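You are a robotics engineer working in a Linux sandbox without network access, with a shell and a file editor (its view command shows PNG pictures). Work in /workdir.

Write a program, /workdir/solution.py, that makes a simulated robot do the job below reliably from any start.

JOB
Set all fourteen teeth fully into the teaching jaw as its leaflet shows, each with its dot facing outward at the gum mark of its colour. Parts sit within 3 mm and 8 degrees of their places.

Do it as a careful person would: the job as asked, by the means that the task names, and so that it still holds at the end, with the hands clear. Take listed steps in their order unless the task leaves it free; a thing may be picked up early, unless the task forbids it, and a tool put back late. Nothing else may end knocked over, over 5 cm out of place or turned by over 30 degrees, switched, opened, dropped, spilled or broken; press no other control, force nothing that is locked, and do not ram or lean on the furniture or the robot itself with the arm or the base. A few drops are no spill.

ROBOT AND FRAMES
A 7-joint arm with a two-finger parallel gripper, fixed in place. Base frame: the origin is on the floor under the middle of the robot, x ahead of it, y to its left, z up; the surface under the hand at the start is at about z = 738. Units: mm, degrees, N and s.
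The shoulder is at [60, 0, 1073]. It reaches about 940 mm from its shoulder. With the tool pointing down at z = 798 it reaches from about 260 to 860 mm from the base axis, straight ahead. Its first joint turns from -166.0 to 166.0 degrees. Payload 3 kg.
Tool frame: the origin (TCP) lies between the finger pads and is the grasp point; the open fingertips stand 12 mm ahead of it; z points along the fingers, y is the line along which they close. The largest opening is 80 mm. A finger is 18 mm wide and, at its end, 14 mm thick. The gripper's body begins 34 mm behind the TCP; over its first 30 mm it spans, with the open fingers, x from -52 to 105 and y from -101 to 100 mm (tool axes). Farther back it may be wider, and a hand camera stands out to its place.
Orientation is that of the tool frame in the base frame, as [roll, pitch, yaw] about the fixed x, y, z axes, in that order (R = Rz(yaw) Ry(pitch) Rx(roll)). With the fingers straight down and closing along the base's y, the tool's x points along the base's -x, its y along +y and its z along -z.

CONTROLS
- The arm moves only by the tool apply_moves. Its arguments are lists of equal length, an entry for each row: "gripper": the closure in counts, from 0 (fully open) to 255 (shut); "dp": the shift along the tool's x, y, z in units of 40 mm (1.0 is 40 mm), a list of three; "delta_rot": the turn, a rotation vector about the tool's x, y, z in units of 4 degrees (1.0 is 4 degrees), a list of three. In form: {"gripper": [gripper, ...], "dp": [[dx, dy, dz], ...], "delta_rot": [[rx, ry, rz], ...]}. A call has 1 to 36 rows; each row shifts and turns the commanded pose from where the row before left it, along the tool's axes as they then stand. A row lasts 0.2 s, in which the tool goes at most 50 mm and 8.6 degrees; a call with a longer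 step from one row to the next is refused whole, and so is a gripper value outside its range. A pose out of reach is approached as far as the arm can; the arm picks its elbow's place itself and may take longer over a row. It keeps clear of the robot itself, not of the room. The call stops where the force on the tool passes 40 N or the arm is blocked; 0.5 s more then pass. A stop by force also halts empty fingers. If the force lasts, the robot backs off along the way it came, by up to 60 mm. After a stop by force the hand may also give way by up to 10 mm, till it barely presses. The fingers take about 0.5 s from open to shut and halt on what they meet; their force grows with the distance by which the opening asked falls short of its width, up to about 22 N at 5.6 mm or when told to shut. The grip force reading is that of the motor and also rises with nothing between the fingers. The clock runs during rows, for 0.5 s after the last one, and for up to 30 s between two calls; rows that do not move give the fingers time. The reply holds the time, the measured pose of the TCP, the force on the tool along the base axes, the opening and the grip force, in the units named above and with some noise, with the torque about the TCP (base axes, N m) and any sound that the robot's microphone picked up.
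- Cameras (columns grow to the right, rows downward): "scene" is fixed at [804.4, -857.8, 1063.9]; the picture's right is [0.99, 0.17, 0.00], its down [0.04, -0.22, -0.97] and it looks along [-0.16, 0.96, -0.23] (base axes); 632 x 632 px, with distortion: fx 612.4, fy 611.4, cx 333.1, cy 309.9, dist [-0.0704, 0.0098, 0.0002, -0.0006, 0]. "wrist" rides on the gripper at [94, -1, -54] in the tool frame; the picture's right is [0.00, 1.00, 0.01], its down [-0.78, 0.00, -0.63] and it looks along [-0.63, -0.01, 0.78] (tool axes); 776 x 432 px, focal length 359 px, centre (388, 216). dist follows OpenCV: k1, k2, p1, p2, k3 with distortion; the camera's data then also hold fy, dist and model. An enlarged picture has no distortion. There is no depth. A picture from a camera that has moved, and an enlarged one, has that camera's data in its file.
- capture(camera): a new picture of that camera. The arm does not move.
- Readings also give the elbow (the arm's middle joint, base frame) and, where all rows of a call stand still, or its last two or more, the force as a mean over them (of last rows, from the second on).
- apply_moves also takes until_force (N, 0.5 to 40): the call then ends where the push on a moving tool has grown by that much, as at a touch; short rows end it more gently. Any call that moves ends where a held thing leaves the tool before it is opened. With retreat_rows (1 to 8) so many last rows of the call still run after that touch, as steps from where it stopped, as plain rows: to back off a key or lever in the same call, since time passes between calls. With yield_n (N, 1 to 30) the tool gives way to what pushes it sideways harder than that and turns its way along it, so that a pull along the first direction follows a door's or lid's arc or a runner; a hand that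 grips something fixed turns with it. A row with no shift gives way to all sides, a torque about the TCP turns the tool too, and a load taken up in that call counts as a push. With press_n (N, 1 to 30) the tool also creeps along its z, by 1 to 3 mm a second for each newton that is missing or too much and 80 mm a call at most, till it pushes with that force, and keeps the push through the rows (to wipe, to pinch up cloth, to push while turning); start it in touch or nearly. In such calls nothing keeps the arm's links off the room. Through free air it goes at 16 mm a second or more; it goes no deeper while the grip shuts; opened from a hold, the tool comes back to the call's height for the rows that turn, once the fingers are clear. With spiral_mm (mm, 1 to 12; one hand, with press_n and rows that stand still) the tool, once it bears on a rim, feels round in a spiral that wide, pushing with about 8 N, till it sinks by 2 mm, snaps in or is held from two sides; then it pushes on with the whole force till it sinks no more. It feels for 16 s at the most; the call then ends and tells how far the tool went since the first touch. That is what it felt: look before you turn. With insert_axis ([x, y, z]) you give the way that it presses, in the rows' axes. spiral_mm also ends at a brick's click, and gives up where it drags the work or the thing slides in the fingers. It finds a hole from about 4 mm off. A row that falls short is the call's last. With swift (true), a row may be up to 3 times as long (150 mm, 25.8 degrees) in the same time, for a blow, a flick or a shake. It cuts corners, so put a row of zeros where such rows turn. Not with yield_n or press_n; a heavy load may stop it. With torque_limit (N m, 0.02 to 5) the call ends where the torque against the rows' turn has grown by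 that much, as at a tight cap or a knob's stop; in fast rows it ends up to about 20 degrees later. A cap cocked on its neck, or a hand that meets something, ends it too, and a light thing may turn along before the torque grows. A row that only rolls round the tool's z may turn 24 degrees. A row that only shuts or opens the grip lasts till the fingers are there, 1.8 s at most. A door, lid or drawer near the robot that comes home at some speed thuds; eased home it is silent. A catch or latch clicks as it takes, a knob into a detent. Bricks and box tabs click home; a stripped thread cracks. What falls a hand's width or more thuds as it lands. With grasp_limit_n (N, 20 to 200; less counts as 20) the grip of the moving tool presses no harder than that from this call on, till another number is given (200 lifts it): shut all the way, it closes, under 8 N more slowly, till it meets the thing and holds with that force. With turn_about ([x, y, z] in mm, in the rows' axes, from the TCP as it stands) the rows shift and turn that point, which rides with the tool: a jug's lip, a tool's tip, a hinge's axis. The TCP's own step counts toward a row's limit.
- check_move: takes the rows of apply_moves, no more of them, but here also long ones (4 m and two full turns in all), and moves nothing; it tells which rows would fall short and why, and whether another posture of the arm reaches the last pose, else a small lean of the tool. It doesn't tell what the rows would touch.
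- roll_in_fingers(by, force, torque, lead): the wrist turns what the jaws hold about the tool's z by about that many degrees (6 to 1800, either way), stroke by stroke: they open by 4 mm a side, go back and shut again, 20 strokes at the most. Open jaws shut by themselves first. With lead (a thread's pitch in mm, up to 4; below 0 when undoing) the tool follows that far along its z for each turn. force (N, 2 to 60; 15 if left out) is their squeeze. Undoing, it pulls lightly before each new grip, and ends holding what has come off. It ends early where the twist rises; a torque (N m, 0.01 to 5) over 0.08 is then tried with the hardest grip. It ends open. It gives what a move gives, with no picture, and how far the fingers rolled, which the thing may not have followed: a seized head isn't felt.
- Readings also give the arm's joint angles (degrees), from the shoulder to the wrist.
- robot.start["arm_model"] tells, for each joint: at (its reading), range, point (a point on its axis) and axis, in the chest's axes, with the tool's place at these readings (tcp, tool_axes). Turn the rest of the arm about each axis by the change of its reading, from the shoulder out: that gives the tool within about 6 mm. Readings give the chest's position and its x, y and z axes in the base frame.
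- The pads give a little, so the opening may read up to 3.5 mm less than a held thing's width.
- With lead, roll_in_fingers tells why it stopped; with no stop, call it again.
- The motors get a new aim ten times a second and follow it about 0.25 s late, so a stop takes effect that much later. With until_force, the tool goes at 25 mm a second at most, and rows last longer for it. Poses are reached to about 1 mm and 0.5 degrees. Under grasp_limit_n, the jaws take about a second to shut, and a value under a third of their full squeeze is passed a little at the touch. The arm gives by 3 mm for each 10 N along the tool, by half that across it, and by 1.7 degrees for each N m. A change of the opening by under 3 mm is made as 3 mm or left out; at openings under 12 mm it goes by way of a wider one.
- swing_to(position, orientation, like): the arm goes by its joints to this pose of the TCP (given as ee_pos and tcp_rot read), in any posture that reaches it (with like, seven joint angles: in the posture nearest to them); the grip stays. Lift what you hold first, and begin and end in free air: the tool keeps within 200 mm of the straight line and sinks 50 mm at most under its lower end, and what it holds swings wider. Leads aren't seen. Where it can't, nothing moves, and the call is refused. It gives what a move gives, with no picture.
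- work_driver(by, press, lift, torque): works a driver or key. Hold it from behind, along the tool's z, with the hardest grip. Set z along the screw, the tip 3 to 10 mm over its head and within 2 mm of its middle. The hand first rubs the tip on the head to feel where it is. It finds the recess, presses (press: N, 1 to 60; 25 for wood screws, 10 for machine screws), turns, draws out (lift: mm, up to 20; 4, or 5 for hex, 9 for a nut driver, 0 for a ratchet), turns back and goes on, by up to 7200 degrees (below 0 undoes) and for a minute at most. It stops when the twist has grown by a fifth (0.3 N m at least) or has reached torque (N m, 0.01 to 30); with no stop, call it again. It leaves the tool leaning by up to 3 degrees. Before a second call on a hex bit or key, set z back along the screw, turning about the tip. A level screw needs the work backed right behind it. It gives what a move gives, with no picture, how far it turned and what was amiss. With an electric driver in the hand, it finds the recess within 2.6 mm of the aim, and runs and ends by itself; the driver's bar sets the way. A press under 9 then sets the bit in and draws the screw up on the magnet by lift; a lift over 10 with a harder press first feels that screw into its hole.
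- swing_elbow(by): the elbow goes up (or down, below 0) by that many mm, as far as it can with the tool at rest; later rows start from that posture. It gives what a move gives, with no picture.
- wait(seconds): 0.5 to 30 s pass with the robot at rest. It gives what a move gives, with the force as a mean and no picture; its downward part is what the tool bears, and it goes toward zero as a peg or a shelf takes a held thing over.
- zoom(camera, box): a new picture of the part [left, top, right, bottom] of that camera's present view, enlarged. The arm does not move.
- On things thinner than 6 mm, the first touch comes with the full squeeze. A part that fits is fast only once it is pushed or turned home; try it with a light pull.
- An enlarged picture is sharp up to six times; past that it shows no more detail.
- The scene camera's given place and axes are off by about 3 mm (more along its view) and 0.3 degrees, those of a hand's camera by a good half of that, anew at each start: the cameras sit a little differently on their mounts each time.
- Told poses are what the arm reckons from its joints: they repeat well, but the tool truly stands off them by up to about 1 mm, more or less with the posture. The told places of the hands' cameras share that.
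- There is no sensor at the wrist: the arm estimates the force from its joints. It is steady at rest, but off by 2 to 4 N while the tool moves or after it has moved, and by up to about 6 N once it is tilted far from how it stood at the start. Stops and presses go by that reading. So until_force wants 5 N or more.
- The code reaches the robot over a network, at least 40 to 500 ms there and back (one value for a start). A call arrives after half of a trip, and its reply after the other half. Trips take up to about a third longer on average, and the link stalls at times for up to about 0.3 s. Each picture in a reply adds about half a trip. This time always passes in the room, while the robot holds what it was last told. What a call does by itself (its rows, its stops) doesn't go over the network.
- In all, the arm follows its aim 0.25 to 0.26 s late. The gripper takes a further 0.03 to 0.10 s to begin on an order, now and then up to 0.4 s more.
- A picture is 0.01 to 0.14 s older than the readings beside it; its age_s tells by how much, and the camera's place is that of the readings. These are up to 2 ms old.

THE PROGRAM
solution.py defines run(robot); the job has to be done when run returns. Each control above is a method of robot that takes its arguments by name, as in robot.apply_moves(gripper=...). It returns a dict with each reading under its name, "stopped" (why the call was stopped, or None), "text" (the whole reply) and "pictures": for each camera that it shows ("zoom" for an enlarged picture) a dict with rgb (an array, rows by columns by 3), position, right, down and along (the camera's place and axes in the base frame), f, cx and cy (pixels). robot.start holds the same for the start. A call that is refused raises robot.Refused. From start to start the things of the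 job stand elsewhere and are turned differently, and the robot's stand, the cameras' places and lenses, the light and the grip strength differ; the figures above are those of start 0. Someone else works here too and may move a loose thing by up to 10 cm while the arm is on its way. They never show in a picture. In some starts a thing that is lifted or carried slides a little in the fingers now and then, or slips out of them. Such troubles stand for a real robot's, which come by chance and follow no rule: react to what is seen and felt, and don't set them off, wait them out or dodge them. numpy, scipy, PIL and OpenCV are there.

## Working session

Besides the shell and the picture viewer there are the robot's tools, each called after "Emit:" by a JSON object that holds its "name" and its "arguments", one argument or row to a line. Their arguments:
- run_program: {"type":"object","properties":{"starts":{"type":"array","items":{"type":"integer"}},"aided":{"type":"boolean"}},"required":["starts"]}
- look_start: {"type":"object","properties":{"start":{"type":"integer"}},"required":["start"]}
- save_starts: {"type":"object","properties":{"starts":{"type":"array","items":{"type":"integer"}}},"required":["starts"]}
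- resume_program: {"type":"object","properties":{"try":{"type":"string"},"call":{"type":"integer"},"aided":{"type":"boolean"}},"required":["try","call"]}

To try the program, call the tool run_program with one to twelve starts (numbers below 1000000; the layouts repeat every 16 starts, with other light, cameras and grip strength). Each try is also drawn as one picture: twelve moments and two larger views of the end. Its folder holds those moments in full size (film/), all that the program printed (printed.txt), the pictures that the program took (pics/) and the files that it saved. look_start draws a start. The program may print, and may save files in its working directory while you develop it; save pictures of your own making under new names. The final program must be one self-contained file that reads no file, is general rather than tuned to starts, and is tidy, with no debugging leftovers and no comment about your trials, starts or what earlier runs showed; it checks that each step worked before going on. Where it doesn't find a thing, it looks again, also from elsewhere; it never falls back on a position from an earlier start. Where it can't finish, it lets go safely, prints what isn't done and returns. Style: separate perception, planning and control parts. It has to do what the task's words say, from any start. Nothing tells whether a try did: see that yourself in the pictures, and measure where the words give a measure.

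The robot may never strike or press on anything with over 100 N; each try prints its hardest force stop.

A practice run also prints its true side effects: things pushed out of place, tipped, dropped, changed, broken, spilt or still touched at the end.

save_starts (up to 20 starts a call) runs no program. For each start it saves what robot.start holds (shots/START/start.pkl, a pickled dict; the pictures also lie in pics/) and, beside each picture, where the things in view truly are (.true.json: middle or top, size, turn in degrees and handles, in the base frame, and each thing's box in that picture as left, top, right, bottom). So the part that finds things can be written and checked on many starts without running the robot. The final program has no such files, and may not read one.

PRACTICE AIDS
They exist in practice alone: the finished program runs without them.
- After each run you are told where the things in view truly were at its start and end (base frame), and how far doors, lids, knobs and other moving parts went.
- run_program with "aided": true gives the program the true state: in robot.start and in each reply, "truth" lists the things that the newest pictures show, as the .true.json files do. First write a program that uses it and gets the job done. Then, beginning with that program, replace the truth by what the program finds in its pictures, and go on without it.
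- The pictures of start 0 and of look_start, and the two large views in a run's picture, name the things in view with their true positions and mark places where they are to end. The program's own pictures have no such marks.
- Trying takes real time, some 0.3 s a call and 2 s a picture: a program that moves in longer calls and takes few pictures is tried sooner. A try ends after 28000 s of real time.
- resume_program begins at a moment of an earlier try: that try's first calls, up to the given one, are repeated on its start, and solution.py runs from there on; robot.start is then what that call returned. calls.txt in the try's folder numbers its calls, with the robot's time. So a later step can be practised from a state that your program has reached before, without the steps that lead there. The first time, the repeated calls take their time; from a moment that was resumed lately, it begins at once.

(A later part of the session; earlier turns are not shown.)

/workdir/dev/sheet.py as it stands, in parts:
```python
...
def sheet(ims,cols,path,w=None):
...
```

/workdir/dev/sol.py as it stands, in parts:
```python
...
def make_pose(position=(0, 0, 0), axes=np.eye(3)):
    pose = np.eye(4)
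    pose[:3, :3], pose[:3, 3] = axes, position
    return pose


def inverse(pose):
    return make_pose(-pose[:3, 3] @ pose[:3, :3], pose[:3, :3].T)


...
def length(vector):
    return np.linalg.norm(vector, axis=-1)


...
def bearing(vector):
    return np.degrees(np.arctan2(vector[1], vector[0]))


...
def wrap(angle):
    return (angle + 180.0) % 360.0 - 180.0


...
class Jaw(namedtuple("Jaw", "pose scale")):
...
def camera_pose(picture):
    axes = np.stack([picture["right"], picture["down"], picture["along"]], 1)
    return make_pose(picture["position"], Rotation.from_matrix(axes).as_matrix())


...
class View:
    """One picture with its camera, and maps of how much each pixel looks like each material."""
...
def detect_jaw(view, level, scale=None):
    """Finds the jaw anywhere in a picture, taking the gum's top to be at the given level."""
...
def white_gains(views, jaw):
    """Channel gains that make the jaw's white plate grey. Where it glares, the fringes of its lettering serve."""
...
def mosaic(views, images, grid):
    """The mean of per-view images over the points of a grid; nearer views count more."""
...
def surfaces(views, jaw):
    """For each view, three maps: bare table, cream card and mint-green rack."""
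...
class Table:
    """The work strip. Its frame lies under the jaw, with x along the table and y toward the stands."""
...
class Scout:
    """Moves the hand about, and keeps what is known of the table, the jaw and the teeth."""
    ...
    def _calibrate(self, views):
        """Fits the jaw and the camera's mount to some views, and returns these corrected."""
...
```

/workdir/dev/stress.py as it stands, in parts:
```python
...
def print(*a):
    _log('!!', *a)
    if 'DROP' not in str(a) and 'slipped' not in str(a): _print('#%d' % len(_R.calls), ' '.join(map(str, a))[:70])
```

View /workdir/runs/018_start4000/film.png

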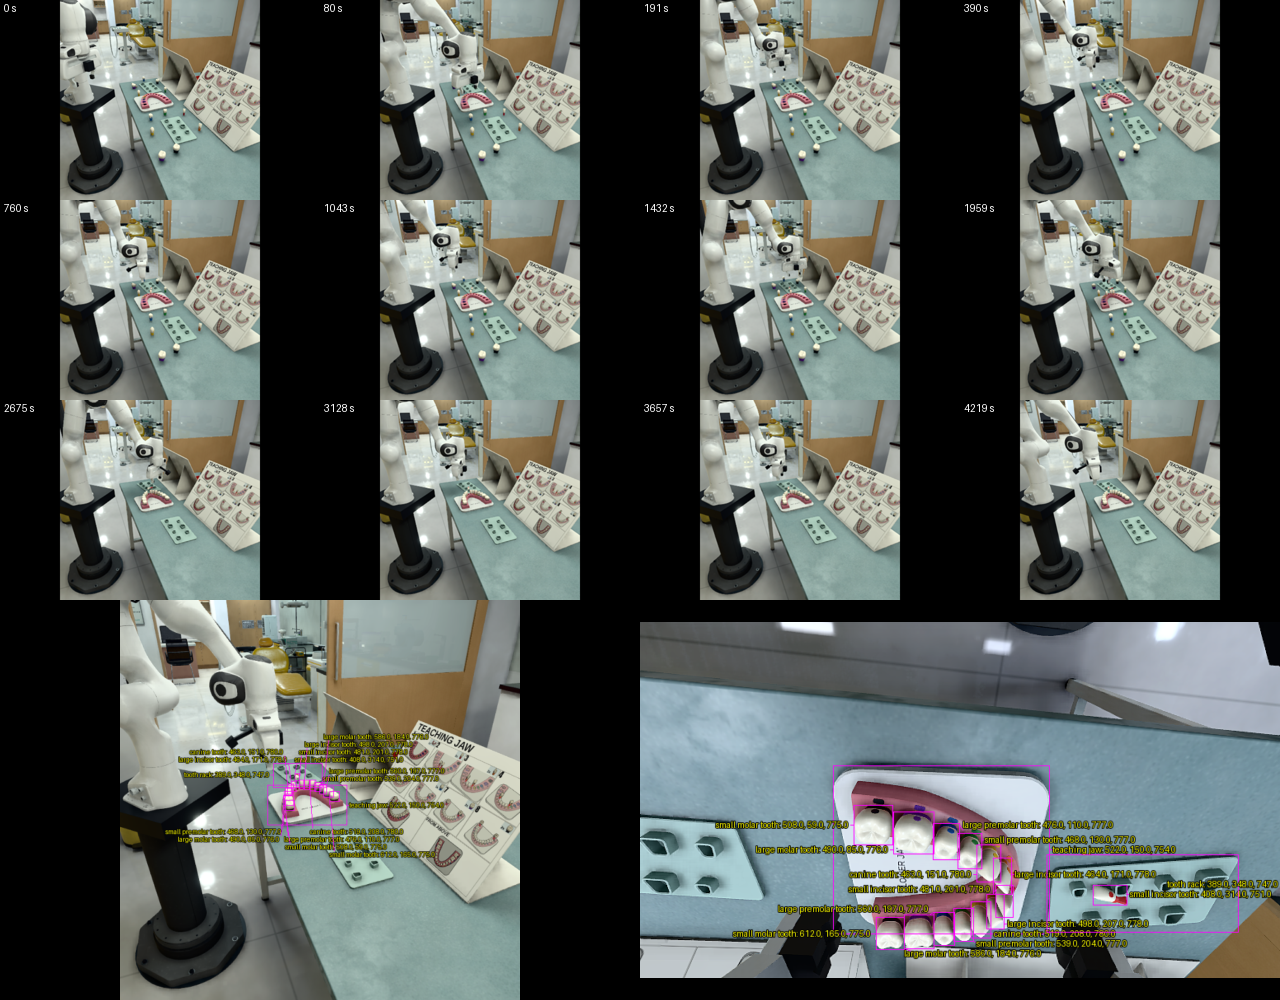

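```bash
cd /workdir && ls dev && cat dev/rec.py && cat dev/hook.py && cat build.sh && ls runs | tr '\n' ' ' && df -h /workdir | tail -1
```

```text
base0.py
calib.pkl
data.py
ed.py
fit2.py
fitshapes.py
geo.py
held.pkl
hook.py
hue.pkl
insp.py
insp_010_start0.pkl
insp_010_start10.pkl
insp_010_start13.pkl
insp_010_start15.pkl
insp_010_start2.pkl
insp_010_start7.pkl
insp_011_start16.pkl
insp_011_start17.pkl
insp_011_start19.pkl
insp_011_start21.pkl
insp_011_start22.pkl
insp_011_start24.pkl
insp_011_start25.pkl
insp_011_start27.pkl
insp_011_start28.pkl
insp_011_start30.pkl
jaw1.pkl
jawmodel.py
kinds.pkl
lg.sh
mkheld.py
mkinsp.py
mkworld.py
putkinds.py
rec.py
sheet.py
sockfit.py
sol.py
solh.py
stress.py
stress_016.py
t.py
t_black.py
t_case.py
t_cov.py
t_crop.py
t_det.py
t_find.py
t_fore.py
t_fp.py
t_held.py
t_hue.py
t_ik.py
t_ivory.py
t_jaw.py
t_loc.py
t_maps.py
t_multi.py
t_one.py
t_over.py
t_plan.py
t_show.py
t_sim.py
t_slip.py
t_table.py
t_teeth.py
t_where.py
t_why.py
t_yaw.py
t_yaw2.py
t_yaw3.py
unused.py
world0.pkl
world10.pkl
world11.pkl
world12.pkl
world13.pkl
world14.pkl
world15.pkl
world2.pkl
world3.pkl
world4.pkl
world5.pkl
world6.pkl
world7.pkl
world8.pkl
world9.pkl
"""Rec('009_start4'): recorded run; .view(n) is the View of call number n (1-based)."""
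import sys,pickle,re,glob; sys.path.insert(0,'/workdir/dev')
import numpy as np, cv2, sol
from sheet import sheet
np.set_printoptions(precision=1,suppress=True,linewidth=170)
def toolpose(r): return sol.make_pose(r['ee_pos'],sol.Rotation.from_euler('xyz',r['tcp_rot'],degrees=True).as_matrix())
def nums(t): return np.array(t.split(),float)
class Rec:
    def __init__(s,name):
        s.dir=sorted(glob.glob('/workdir/runs/*'+name))[-1]; s.start,s.calls=pickle.load(open(s.dir+'/calls.pkl','rb')); s.log=open(s.dir+'/log.txt').read()
        m=re.findall(r'calibrate n\d+ jaw \[(.*?)\] yaw (\S+) s(\S+) table \S+ corr \[(.*?)\] \[(.*?)\]',s.log)
        s.corr=np.eye(4); s.gains=np.ones(3)
        if m: m=m[-1]; s.jaw=sol.Jaw(sol.make_pose(nums(m[0]),sol.turn(sol.UP*float(m[1]))),float(m[2])); s.corr=sol.make_pose(nums(m[3]),sol.turn(nums(m[4])))
        m=re.findall(r'white_gains \[(.*?)\]',s.log)
        if m: s.gains=nums(m[-1])
        s.pics=[i+1 for i,c in enumerate(s.calls) if c[0]=='zoom']
    def reading(s,n): return next(c[2] for c in s.calls[:n][::-1] if isinstance(c[2],dict) and 'ee_pos' in c[2])
    def view(s,n):
        p=dict(s.calls[n-1][2]['pictures']['zoom']); p['rgb']=cv2.imdecode(p['rgb'],1); r=s.reading(n)
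        return sol.View(p,s.corr,s.gains,toolpose(r),r['finger_gap'])
    def truth(s,n,name=''): return [t for t in s.calls[n-1][2].get('truth',[]) if name in t['name']]
    def table(s): return sol.Table([s.view(n) for n in s.pics[:1]+s.pics[2:6]],s.jaw)
def img(v): return v.rgb.clip(0,255).astype(np.uint8)
def draw(im,v,shape,pose,col=(0,255,0)):
    l=sol.outline(shape,pose,v,0.5)
    for p in v.project(sol.apply(pose,l.points)): cv2.circle(im,(int(p[0]*8),int(p[1]*8)),6,col,-1,cv2.LINE_AA,3)
    return im
def mask(im,m,col=(255,0,255)):
    im[cv2.morphologyEx(m,cv2.MORPH_GRADIENT,np.ones((2,2)))>0]=col; return im
if __name__=='__main__':
    r=Rec(sys.argv[1]); ns=[int(a) for a in sys.argv[2:]]; c=min(len(ns),2 if len(ns)<=4 else 3)
    sheet([img(r.view(min(p for p in r.pics if p>=n))) for n in ns],c,'/workdir/pics/a.png',min(776,1200//c))


# ---- development hook ----
import pickle as _pickle, time as _time, traceback as _tb, sys as _sys
_run = run
_NAMES = {k.name + ' tooth': k for k in KINDS}
_L = []
def _log(*a):
    _L.append(' '.join(str(x) for x in a))
    if _ECHO: _print(_L[-1])
_ECHO = False
_print = print
def print(*a):
    _log('!!', *a); _print('#%d' % len(_R.calls), ' '.join(map(str, a))[:110])
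def _f(v, n=1): return '[' + ' '.join(('%.' + str(n) + 'f') % x for x in np.ravel(v)) + ']'
class _Spy:
    def __init__(s, robot):
        s.r = robot; s.start = robot.start; s.Refused = robot.Refused; s.calls = []; s.truth = robot.start.get('truth', []); s.t = 0
    def __getattr__(s, name):
        def call(**k):
            t0 = _time.time()
            try: r = getattr(s.r, name)(**k)
            except s.Refused as e:
                s.calls.append((name, k, str(e))); _log('#%d REFUSED' % len(s.calls), name, e); raise
            s.t += _time.time() - t0
            c = dict(r)
            if r.get('pictures'):
                c['pictures'] = {n: dict(p, rgb=cv2.imencode('.png', p['rgb'])[1]) for n, p in r['pictures'].items()}
                s.truth = r.get('truth', [])
            else: c.pop('truth', None)
            s.calls.append((name, k, c))
            opts = {a: b for a, b in k.items() if a not in ('gripper', 'dp', 'delta_rot', 'insert_axis')}
            if name == 'check_move':
                if 'row' in str(r.get('would fall short')): _log('#%d check' % len(s.calls), r['text'][:200])
            elif name != 'zoom' and (r.get('stopped') or 'press_n' in k or (name == 'swing_to' and np.abs(np.subtract(r['joint angles'], k['like'])).max() > 4) or set(r) - _KEYS):
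                _log('#%d' % len(s.calls), name, opts, 'stopped:', r.get('stopped'), _f(r.get('ee_pos', [])), 'F', _f(r.get('wrist_force', [])), 'gap', r.get('finger_gap'), {a: r[a] for a in set(r) - _KEYS})
            return r
        return call
_KEYS = {'clock', 'ee_pos', 'tcp_rot', 'wrist_force', 'ft_torque', 'finger_gap', 'finger_force', 'joint angles', 'elbow', 'chest position', 'chest axes', 'stopped', 'text', 'pictures', 'truth', 'mean force', 'stops so far', "joints allow a turn about the tool's z of"}
def _true(shape, pose):
    m = apply(pose, shape.middle); c = [t for t in _R.truth if _NAMES.get(t['name']) is shape.kind]
    o = '%s t%.0f y%.0f' % (_f(m), tilt_of(pose), bearing(pose[:3, 0]))
    if not c: return o
    t = min(c, key=lambda t: length(m - t['centre']))
    return o + ' ERR%s t%d y%+.0f' % (_f(m - t['centre']), t['tilt'], wrap(bearing(pose[:3, 0]) - t['yaw']))
def _fit(f): return 's%.2f c%.2f p%+.2f' % (f.score, f.cover, presence(f))
def _after(owner, name, report):
    g = globals(); f = g[name] if owner is None else getattr(owner, name)
    def w(*a, **k):
        r = f(*a, **k)
        t = report(r, *a, **k)
        if t: _log('#%d' % len(_R.calls), name, t)
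        return r
    if owner is None: g[name] = w
    else: setattr(owner, name, w)
def _plan(r, self, t, *a, **k):
    plan = r
    if plan is None: return t.kind.name + ' NONE'
    g = plan.grasp; c = apply(inverse(g.held), (0, 0, 3)); tool = plan.goal @ inverse(g.held)
    return '%s h%.0f phi%.0f pitch%+.0f w%.1f open+%.0f -> %s tilt%.0f toolpitch%+.0f' % (t.kind.name, c[2] / t.shape.scale, bearing(np.abs(g.held[1, :2])), np.degrees(np.arcsin(g.tool[2, 0])), g.width, g.opening - g.width, plan.side or _f(plan.goal[:2, 3], 0), tilt_of(plan.goal), np.degrees(np.arcsin(tool[2, 0])))
def _delta(shape, a, b, axes): return 'foot%s mid%s rot%s' % (_f((b - a)[:3, 3] @ axes), _f((apply(b, shape.middle) - apply(a, shape.middle)) @ axes), _f(turn_vector(b[:3, :3] @ a[:3, :3].T) @ axes))
def _jawtrue(j):
    t = [t for t in _R.truth if t['name'] == 'teaching jaw']
    return ' true %s %s %s' % (t[0]['centre'][:2], t[0]['foot_top_z'], t[0]['yaw']) if t else ''
_after(None, 'calibrate', lambda r, s, j: 'n%d jaw %s yaw %.1f s%.4f table %.1f corr %s %s rms %.2f' % (len(s), _f(r[0].pose[:3, 3]), bearing(r[0].pose[:3, 0]), r[0].scale, r[0].table, _f(r[1][:3, 3]), _f(turn_vector(r[1][:3, :3]), 2), r[2]) + _jawtrue(r[0]))
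_after(None, 'white_gains', lambda r, *a: _f(r, 2))
_after(None, 'find_teeth', lambda r, sh, *a: sh.kind.name + ' ' + ' | '.join('%s t%.0f %s' % (_f(apply(f.pose, sh.middle), 0), tilt_of(f.pose), _fit(f)) for f in r if presence(f) > -0.15))
_after(None, 'locate', lambda r, sh, near, reach, v, *a: reach < 20 and ('n%d %s lead %.2f %s' % (len(v), _fit(r[0]), lead_of(r), _true(sh, r[0].pose)) if r else 'nothing'))
_after(None, 'fit_held', lambda r, sh, g, v, o, t: '%s %s gap %.1f %s' % (_fit(judge(sh, r, [v], [v.fingers_at(v.gap + 4)])), _delta(sh, g, r, v.tool[:3, :3]), v.gap, _true(sh, r)))
_after(None, 'fit_seated', lambda r, sh, g, v, n: '%s %s %s' % (_fit(r), _delta(sh, g, r.pose, g[:3, :3]), _true(sh, r.pose)))
_after(Scout, 'jaw_in', lambda r, s, v, *a: 'None' if r is None else _f((r.pose - s.jaw.pose)[:3, 3] @ v.tool[:3, :3], 2))
_after(Fitter, '_plan', _plan)
def _still(r, sh, p, v, h):
    q = refine(sh, p, [v], [h], (4, 3, 2, 1.2, 0.7), NUDGED); return '%s %s %s %s' % (r, _f((q - p)[:2, 3]), _fit(judge(sh, q, [v], [h])), _true(sh, p))
_after(None, 'still_there', _still)
_D = []
def _keep(tag):
    def f(r, sh, p, v, *a): _D.append((tag, len(_R.calls), KINDS.index(sh.kind), p, r if isinstance(r, np.ndarray) else getattr(r, 'pose', None)))
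    return f
for _n in ('still_there', 'fit_held', 'fit_seated'): _after(None, _n, _keep(_n))
_after(Scout, 'inspect', lambda r, s, t: _D.append(('inspect', len(_R.calls), KINDS.index(t.kind), t.pose, len(r))))
_after(Arm, 'slide', lambda r, s, g, step=20, **k: k and '%s err %s F %s' % (r, _f((s.pose - g)[:3, 3]), _f(s.reading['wrist_force'])))
def _leaflet(r, s):
    v = View(_R.start['pictures']['scene']); t = s.table
    p = v.project(apply(t.frame, [(x, np.median(t.feet) + y, z) for x in (-30, 520) for y, z in ((0, 0), (160, 280))]))
    lo, hi = np.clip(p.min(0) - 5, 0, 600), np.clip(p.max(0) + 5, 30, 631)
    cv2.imwrite('leaflet.png', _R.r.zoom(camera='scene', box=[*map(float, lo), *map(float, hi)])['pictures']['zoom']['rgb'][..., ::-1]); _R.calls.append(('scene', {}, {}))
_after(Fitter, 'review', lambda r, f: _leaflet(r, f.scout))
def run(robot):
    global _R
    _R = _Spy(robot); t0 = _time.time()
    try: _run(_R)
    except Exception: _log(_tb.format_exc()); _print(_tb.format_exc()[-700:])
    finally:
        _print('calls %d pics %d real %.0f robot %.0f' % (len(_R.calls), sum(c[0] == 'zoom' for c in _R.calls), _time.time() - t0, _R.t))
        if not _ECHO:
            _pickle.dump(_D, open('fits.pkl', 'wb')); open('log.txt', 'w').write('\n'.join(_L) + '\n'); _pickle.dump((robot.start, _R.calls), open('calls.pkl', 'wb'))
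_after(Fitter, '_drag', lambda r, s, t: '%s %s' % (r, _true(t.shape, t.pose)))
_after(Fitter, '_make_room', lambda r, s, t: '%s' % r)
_after(Fitter, '_press_down', lambda r, s, t, rise: '%.1f' % rise)
#!/bin/bash
cd /workdir; cat src/p*.py > dev/sol.py
if [ "$1" = dev ]; then cat dev/sol.py dev/hook.py > solution.py; fi
if [ "$1" = stress ]; then cat dev/sol.py dev/hook.py dev/stress.py > solution.py; fi
if [ "$1" = final ]; then cp dev/sol.py solution.py; fi
002_start0 003_start0 005_start1 006_start0 006_start10 006_start3 007_start11 007_start15 007_start2 007_start6 007_start7 008_start0 009_start4 010_start0 010_start10 010_start13 010_start15 010_start2 010_start7 011_start16 011_start17 011_start19 011_start21 011_start22 011_start24 011_start25 011_start27 011_start28 011_start30 015_start1002 015_start1005 015_start1007 015_start1009 015_start1012 015_start1015 015_start1029 015_start1036 015_start1042 015_start1049 015_start17 015_start19 016_start2000 016_start2002 016_start2003 016_start2004 016_start2006 016_start2008 016_start2009 016_start2010 016_start2011 016_start2012 016_start2014 016_start2015 017_start3008 017_start3009 017_start3011 017_start3012 017_start3013 017_start3014 017_start3015 017_start3016 017_start3017 017_start3020 017_start3021 017_start3023 018_start4000 018_start4001 018_start4002 018_start4003 018_start4004 018_start4005 018_start4006 018_start4007 018_start4008 018_start4009 018_start4010 018_start4015 /dev/vda        252G   14G   68G  17% /
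```

```bash
cd /workdir && cat src/p2*.py && ls runs/018_start4000/pics | grep png | head -16 | tr '\n' ' ' && sed -n 1,45p runs/018_start4000/calls.txt | awk '{printf "%s:%s ", $1, $4}'
```

```text
# =============================================================================================
# Perception: pictures and colours
# =============================================================================================


def camera_pose(picture):
    axes = np.stack([picture["right"], picture["down"], picture["along"]], 1)
    return make_pose(picture["position"], Rotation.from_matrix(axes).as_matrix())


def sample(image, pixels, outside=0.0):
    """Bilinear samples of an image at a two-dimensional array of pixel places."""
    pixels = np.clip(pixels, -1e4, 1e4).astype(np.float32)
    return cv2.remap(image, pixels[..., 0], pixels[..., 1], cv2.INTER_LINEAR,
                     borderMode=cv2.BORDER_CONSTANT, borderValue=(outside,) * 4)


def fill_hull(image, pixels, value):
    hull = cv2.convexHull(np.round(np.clip(pixels, -2e4, 2e4) * 8).astype(np.int32))
    cv2.fillConvexPoly(image, hull, value, shift=3)


def blobs(mask, least_area):
    """The middles and areas of a mask's connected pieces."""
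    _, _, stats, middles = cv2.connectedComponentsWithStats(mask.astype(np.uint8))
    return [(middle, area) for middle, area in zip(middles[1:], stats[1:, 4]) if area >= least_area]


class View:
    """One picture with its camera, and maps of how much each pixel looks like each material."""

    def __init__(self, picture, correction=np.eye(4), gains=np.ones(3), tool=None, gap=80.0):
        self.picture, self.gains, self.tool, self.gap = picture, gains, tool, gap
        self.pose = camera_pose(picture) @ correction
        self.eye = self.pose[:3, 3]
        self.f = picture["f"]
        self.centre = np.array([picture["cx"], picture["cy"]]) - 0.5
        self.size = np.array(picture["rgb"].shape[1::-1])
        self._paints = {}

    def depth(self, points):
        return (points - self.eye) @ self.pose[:3, 2]

    def project(self, points):
        local = (points - self.eye) @ self.pose[:3, :3]
        return self.centre + self.f * local[..., :2] / np.maximum(local[..., 2:], 1e-3)

    def ray(self, pixels):
        local = (np.asarray(pixels, float) - self.centre) / self.f
        return unit(local @ self.pose[:3, :2].T + self.pose[:3, 2])

    def on_level(self, pixels, z):
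        ray = self.ray(pixels)
        return self.eye + ray * (z - self.eye[2]) / np.minimum(ray[..., 2:], -1e-3)

    def pixels_per_mm(self, point):
        return self.f / max(self.depth(point), 1.0)

    def shows(self, point, margin=0.0):
        """Whether a point lies that many mm inside the picture, and not behind a finger."""
        pixel, edge = self.project(point), margin * self.pixels_per_mm(point)
        if self.depth(point) < 20 or (pixel < edge).any() or (pixel > self.size - 1 - edge).any():
            return False
        return not self.fingers[int(pixel[1]), int(pixel[0])]

    @cached_property
    def fingers(self):
        return self.fingers_at(self.gap)

    def fingers_at(self, gap):
        mask = np.zeros(self.size[::-1], np.uint8)
        if self.tool is not None:
            for low, high in finger_boxes(gap):
                box = corners(np.subtract(low, (1.5, 0.6, 1.5)), np.add(high, (1.5, 0.6, 1.5)))
                fill_hull(mask, self.project(apply(self.tool, box)), 1)
        return mask

    @cached_property
    def rgb(self):
        return cv2.GaussianBlur((self.picture["rgb"] * self.gains).astype(np.float32), (0, 0), 0.7)

    @cached_property
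    def hsv(self):
        hue, saturation, value = cv2.split(cv2.cvtColor(self.rgb, cv2.COLOR_RGB2HSV))
        return hue, saturation * value / (value + 8), value

    @cached_property
    def exposure(self):
        return np.clip(np.median(self.hsv[2][::8, ::8]) / 120, 0.9, 1.4)

    @cached_property
    def ivory(self):
        red, green, blue = cv2.split(self.rgb)
        _, saturation, value = self.hsv
        return (ramp((red - blue) / (red + green + blue + 1), 0.0, 0.02) * ramp(saturation, 0.45, 0.33)
                * ramp((red - green) / (red + 1), 0.2, 0.12) * ramp(value, 35, 55))

    @cached_property
    def pink(self):
        hue, saturation, value = self.hsv
        return (ramp(np.abs(wrap(hue + 5)), 32, 24) * ramp(saturation, 0.14, 0.3)
                * ramp(saturation, 0.68, 0.58) * ramp(value, 70, 100))

    @cached_property
    def black(self):
        """Black paint; where it mirrors the light it is a cool grey, which counts for less."""
        red, green, blue = cv2.split(self.rgb)
        saturation, value = self.hsv[1], self.hsv[2] / self.exposure
        dark = ramp(value, 42, 24) * ramp(saturation * value, 24, 16)
        tint = np.maximum(np.abs(green - red), np.abs(blue - green - 4)) - green / 60
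        sheen = 0.45 * ramp(value, 130, 100) * ramp(tint, 6, 3) * ramp(blue - red, -1, 2)
        return np.maximum(dark, sheen) * ramp(np.minimum(red, blue) - green, 5, 2)

    def paint(self, kind):
        if kind.hues is None:
            return self.black
        if kind.name not in self._paints:
            hue, saturation, value = self.hsv
            astray = np.abs(wrap(hue - sum(kind.hues) / 2)) - (kind.hues[1] - kind.hues[0]) / 2
            vivid = ramp(saturation, 0.42, 0.6) * ramp(value / self.exposure, 16, 30)
            self._paints[kind.name] = ramp(astray, 5, 0) * vivid
        return self._paints[kind.name]


000_scene.png 000_wrist.png 002_zoom.png 003_zoom.png 008_zoom.png 011_zoom.png 013_zoom.png 019_zoom.png 023_zoom.png 027_zoom.png 031_zoom.png 035_zoom.png 041_zoom.png 047_zoom.png 051_zoom.png 057_zoom.png 1:apply_moves 2:zoom 3:zoom 4:apply_moves 5:swing_to 6:swing_to 7:zoom 8:apply_moves 9:zoom 10:apply_moves 11:zoom 12:apply_moves 13:swing_to 14:swing_to 15:swing_to 16:zoom 17:check_move 18:apply_moves 19:zoom 20:check_move 21:apply_moves 22:zoom 23:check_move 24:apply_moves 25:zoom 26:check_move 27:apply_moves 28:zoom 29:check_move 30:apply_moves 31:swing_to 32:swing_to 33:zoom 34:check_move 35:apply_moves 36:swing_to 37:swing_to 38:zoom 39:check_move 40:apply_moves 41:zoom 42:check_move 43:apply_moves 44:swing_to 45:swing_to 
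```

```bash
cd /workdir && export OMP_NUM_THREADS=1 && cat > dev/mkexp.py <<'EOF'
"""Caches the exploration pictures of each run: dev/exp/RUN.pkl = (jaw pose, scale, corr, gains, [(picture, tool)])"""
import sys,os,json,glob,pickle; sys.path.insert(0,'/workdir/dev')
from rec import *
os.makedirs('/workdir/dev/exp',exist_ok=True)
MOUNT=sol.make_pose((94,-1,-54),sol.Rotation.from_matrix(np.array([[0,1,0.01],[-0.78,0,-0.63],[-0.63,-0.01,0.78]]).T).as_matrix())
def pictures(d,n):
    out=[]
    for f in sorted(glob.glob(d+'/pics/*_zoom.png'),key=lambda f:int(os.path.basename(f).split('_')[0]))[:n]:
        p=json.load(open(f[:-3]+'json')); p['rgb']=cv2.imread(f)[...,::-1].copy()
        out.append((p,sol.camera_pose(p)@sol.inverse(MOUNT)))
    return out
class A:
    correction=np.eye(4); gains=np.ones(3)
    def view_of(s,p,t,g): return sol.View(p,s.correction,s.gains,t,g)
def build(d):
    ps=pictures(d,40); s=sol.Scout(A()); V=lambda i: s.arm.view_of(*ps[i],80)
    for i in range(4):
        s.jaw=sol.detect_jaw(V(i),738+sol.GUM_HEIGHT)
        if s.jaw is not None: break
    s.arm.gains=sol.white_gains([V(i),V(i+1)],s.jaw)
    ps=[ps[i]]+ps[i+2:]
    s._calibrate([V(k) for k in range(5)]); s._calibrate([V(k) for k in range(10)])
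    ps=[(dict(p,rgb=cv2.imencode('.png',p['rgb'])[1]),t) for p,t in ps if abs(p['f']-ps[0][0]['f'])<1]
    pickle.dump((s.jaw.pose,s.jaw.scale,s.arm.correction,s.arm.gains,ps),open('/workdir/dev/exp/%s.pkl'%os.path.basename(d),'wb'))
def load(name):
    pose,scale,corr,gains,ps=pickle.load(open(glob.glob('/workdir/dev/exp/*%s.pkl'%name)[0],'rb'))
    return sol.Jaw(pose,scale),[sol.View(dict(p,rgb=cv2.imdecode(p['rgb'],1)),corr,gains,t,80) for p,t in ps]
if __name__=='__main__':
    for d in sorted(glob.glob('/workdir/runs/0[1-9]*')):
        if not os.path.exists('/workdir/dev/exp/%s.pkl'%os.path.basename(d)):
            try: build(d)
            except Exception as e: print(d,repr(e)[:100])
EOF
./build.sh && time python dev/mkexp.py; ls dev/exp | wc -l; python - <<'EOF'
import json,glob
f=sorted(glob.glob('/workdir/shots/0/pics/*.true.json'))[0]
t=json.load(open(f)); t=t if isinstance(t,list) else t.get('things',t)
print([x for x in t if 'rack' in x['name']])
EOF
```

```text
/workdir/runs/011_start17 IndexError('list index out of range')
63
[{'name': 'tooth rack', 'centre': [403.0, 349.0, 747.0], 'size': [201.0, 116.0, 17.0], 'yaw': -41.0, 'tilt': 0, 'foot_top_z': [739.0, 755.0], 'box': [193, 307, 286, 332]}]
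real	3m5.798s
user	2m51.203s
sys	0m2.645s
```

```bash
cd /workdir && export OMP_NUM_THREADS=1 && cat > dev/t_rack.py <<'EOF'
"""Rack detection against the truth on all cached explorations"""
from mkexp import *
def truths():
    T={}
    def add(l,things):
        for x in things:
            if 'rack' in x['name'] and all(np.hypot(*np.subtract(x['centre'],y['centre'])[:2])>60 for y in T.setdefault(l,[])): T[l].append(x)
    for f in glob.glob('/workdir/shots/*/pics/*.true.json'):
        t=json.load(open(f)); add(int(f.split('/')[3])%16,t if isinstance(t,list) else t.get('things',t))
    for d in sorted(glob.glob('/workdir/runs/01[0-7]*')):
        l=int(d.split('start')[1])%16
        if len(T.get(l,[]))<2 and os.path.exists(d+'/calls.pkl'):
            for c in pickle.load(open(d+'/calls.pkl','rb'))[1][:60]:
                if isinstance(c[2],dict): add(l,c[2].get('truth',[]))
    return T
if not os.path.exists('/workdir/dev/racks.pkl'): pickle.dump(truths(),open('/workdir/dev/racks.pkl','wb'))
T=pickle.load(open('/workdir/dev/racks.pkl','rb'))
def report(name,racks):
    o=[]
    for t in T[int(name.split('start')[1])%16]:
        r=min(racks,key=lambda r:sol.length(r.pose[:2,3]-t['centre'][:2]),default=None)
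        if r is None or sol.length(r.pose[:2,3]-t['centre'][:2])>80: o.append('MISSED        ')
        else: o.append('%4.1f %+4.0f %s%s'%(sol.length(r.pose[:2,3]-t['centre'][:2]),sol.wrap(sol.bearing(r.pose[:3,0])-t['yaw']),'o' if r.overturned else '-','O' if t['tilt']>90 else '-'))
    return '%-14s n%d %s'%(name,len(racks),' | '.join(o))
NAMES=[os.path.basename(f)[:-4] for f in sorted(glob.glob('/workdir/dev/exp/*.pkl'),key=lambda f:int(f.split('start')[1][:-4])%16)]
if __name__=='__main__':
    for name in NAMES:
        if sys.argv[1:] and not any(name.endswith(a) for a in sys.argv[1:]): continue
        jaw,views=load(name); print(int(name.split('start')[1])%16,report(name,sol.Table(views[:5],jaw).racks),flush=True)
EOF
time python dev/t_rack.py
```

```text
0 010_start0     n2  1.2   +0 -- |  0.3   +0 --
0 017_start3008  n2  1.4   -2 -- |  2.2   -0 --
0 016_start2000  n2  3.4   +1 -- |  1.9   +1 --
0 018_start4000  n0 MISSED         | MISSED        
0 011_start16    n2  1.4   -0 -- |  0.1   -0 --
1 015_start1009  n2  1.1   -1 -- |  1.8   -1 --
1 017_start3009  n2  1.8   -1 -- |  1.2   -3 --
1 015_start17    n2  2.9   -1 -- |  1.3   +1 --
1 018_start4001  n2  0.3   +1 -- |  1.7   +1 --
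2 016_start2002  n2  6.2   +0 oO |  1.3   -1 --
2 010_start2     n2  7.8 -179 oO |  0.7   +2 --
2 018_start4002  n0 MISSED         | MISSED        
2 015_start1042  n2  7.3   +1 oO |  0.8   +2 --
3 016_start2003  n2  3.0   -1 -- |  1.5   +0 --
3 011_start19    n2  4.3   -1 -- |  1.6   +0 --
3 018_start4003  n2  1.4   -1 -- |  0.2   +0 --
3 015_start19    n2  1.5   -1 -- |  2.4   +0 --
3 017_start3011  n2  4.0   -1 -- |  0.5   -2 --
4 016_start2004  n2  1.8   -1 -- |  0.5   +2 --
4 018_start4004  n2  5.9   -7 -- |  1.9   +2 --
4 015_start1012  n2  5.6   -7 -- |  1.9   +2 --
4 017_start3012  n2  6.0   -7 -- |  2.0   +2 --
5 017_start3013  n2  5.4 +180 oO |  1.4   +1 --
5 011_start21    n2  6.1 +180 oO |  1.7   +1 --
5 015_start1029  n2  3.8 +180 oO |  1.4   -3 --
5 018_start4005  n2  6.3 -180 oO |  1.3   -3 --
6 011_start22    n2  3.1   -3 -- |  2.0   -1 --
6 017_start3014  n2  1.5   -1 -- |  2.6   -1 --
6 016_start2006  n2  1.5   -1 -- |  1.0   -1 --
6 018_start4006  n2  3.3   -1 -- |  3.2   -1 --
7 017_start3015  n2  5.1   -2 -- |  2.8   +1 --
7 018_start4007  n2  2.8   +1 -- |  0.3   -0 --
7 015_start1015  n2  2.9   -2 -- |  1.9   -1 --
7 010_start7     n2  3.0   -2 -- |  1.8   -1 --
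8 018_start4008  n2  2.2   -2 -- |  2.5   -2 --
8 016_start2008  n2  2.0   -2 -- |  2.2   -2 --
8 017_start3016  n2  2.3   -2 -- |  0.7   +0 --
8 011_start24    n2  1.8   -2 -- |  1.5   -2 --
9 016_start2009  n2  1.1   -2 -- |  0.9   +0 --
9 017_start3017  n2  0.8   +0 -- |  0.6   +0 --
9 018_start4009  n2  1.4   -2 -- |  2.0   +0 --
9 011_start25    n2  1.9   -3 -- |  0.5   -1 --
9 015_start1049  n2  2.4   -1 -- |  3.1   -1 --
10 016_start2010  n2  0.6   +1 -- |  1.4   -0 --
10 015_start1002  n2  1.2   -1 -- |  2.1   -0 --
10 010_start10    n2  0.7   +1 -- |  1.5   -0 --
10 018_start4010  n2  0.5   +1 -- |  1.2   -0 --
11 016_start2011  n2  1.2   -3 -- |  1.5   +0 --
11 011_start27    n2  1.5   -2 -- |  1.7   +1 --
12 011_start28    n2  0.1   -1 -- |  7.6   +0 oO
12 017_start3020  n2  2.8   +0 -- |  8.4   -1 oO
12 015_start1036  n2  0.3   +0 -- |  7.7 +179 oO
12 016_start2012  n2  1.0   -1 -- |  8.0 -180 oO
13 017_start3021  n2  1.7   -1 -- |  0.8   +0 --
13 015_start1005  n2  1.3   +0 -- |  0.7   +1 --
13 010_start13    n2  3.2   -1 -- |  2.8   +0 --
14 011_start30    n2  4.8   +2 -- |  1.8   -1 --
14 016_start2014  n2  2.0   +0 -- |  0.8   +1 --
15 017_start3023  n2  0.4   -1 -- |  0.5   +0 --
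15 010_start15    n2  2.6   +0 -- |  1.2   +1 --
15 016_start2015  n2  0.7   -1 -- |  0.9   +0 --
15 015_start1007  n2  1.9   -1 -- |  2.2   -2 --
15 018_start4015  n2  2.0   -1 -- |  2.2   -2 --
real	1m11.175s
user	1m6.280s
sys	0m2.304s
```

```bash
cd /workdir && export OMP_NUM_THREADS=1 && cat > dev/t_mos.py <<'EOF'
from t_rack import *
ims=[]
for name in sys.argv[1:]:
    jaw,views=load(name); views=views[:5]; t=sol.Table(views,jaw)
    g=t.grid+sol.UP*5.7*jaw.scale
    m=sol.mosaic(views,[v.rgb for v in views],g)[::-1][50:-30]
    s=sol.mosaic(views,sol.surfaces(views,jaw),g)[::-1][50:-30]
    if s.shape[2]<3: s=np.dstack([s,s[...,0]*0])
    ims+=[m.clip(0,255).astype(np.uint8),(s*255).clip(0,255).astype(np.uint8)]
sheet(ims,2,'/workdir/pics/a.png',640)
EOF
python dev/t_mos.py 4000 4002 4004 3020
```

```text
(no output)
```

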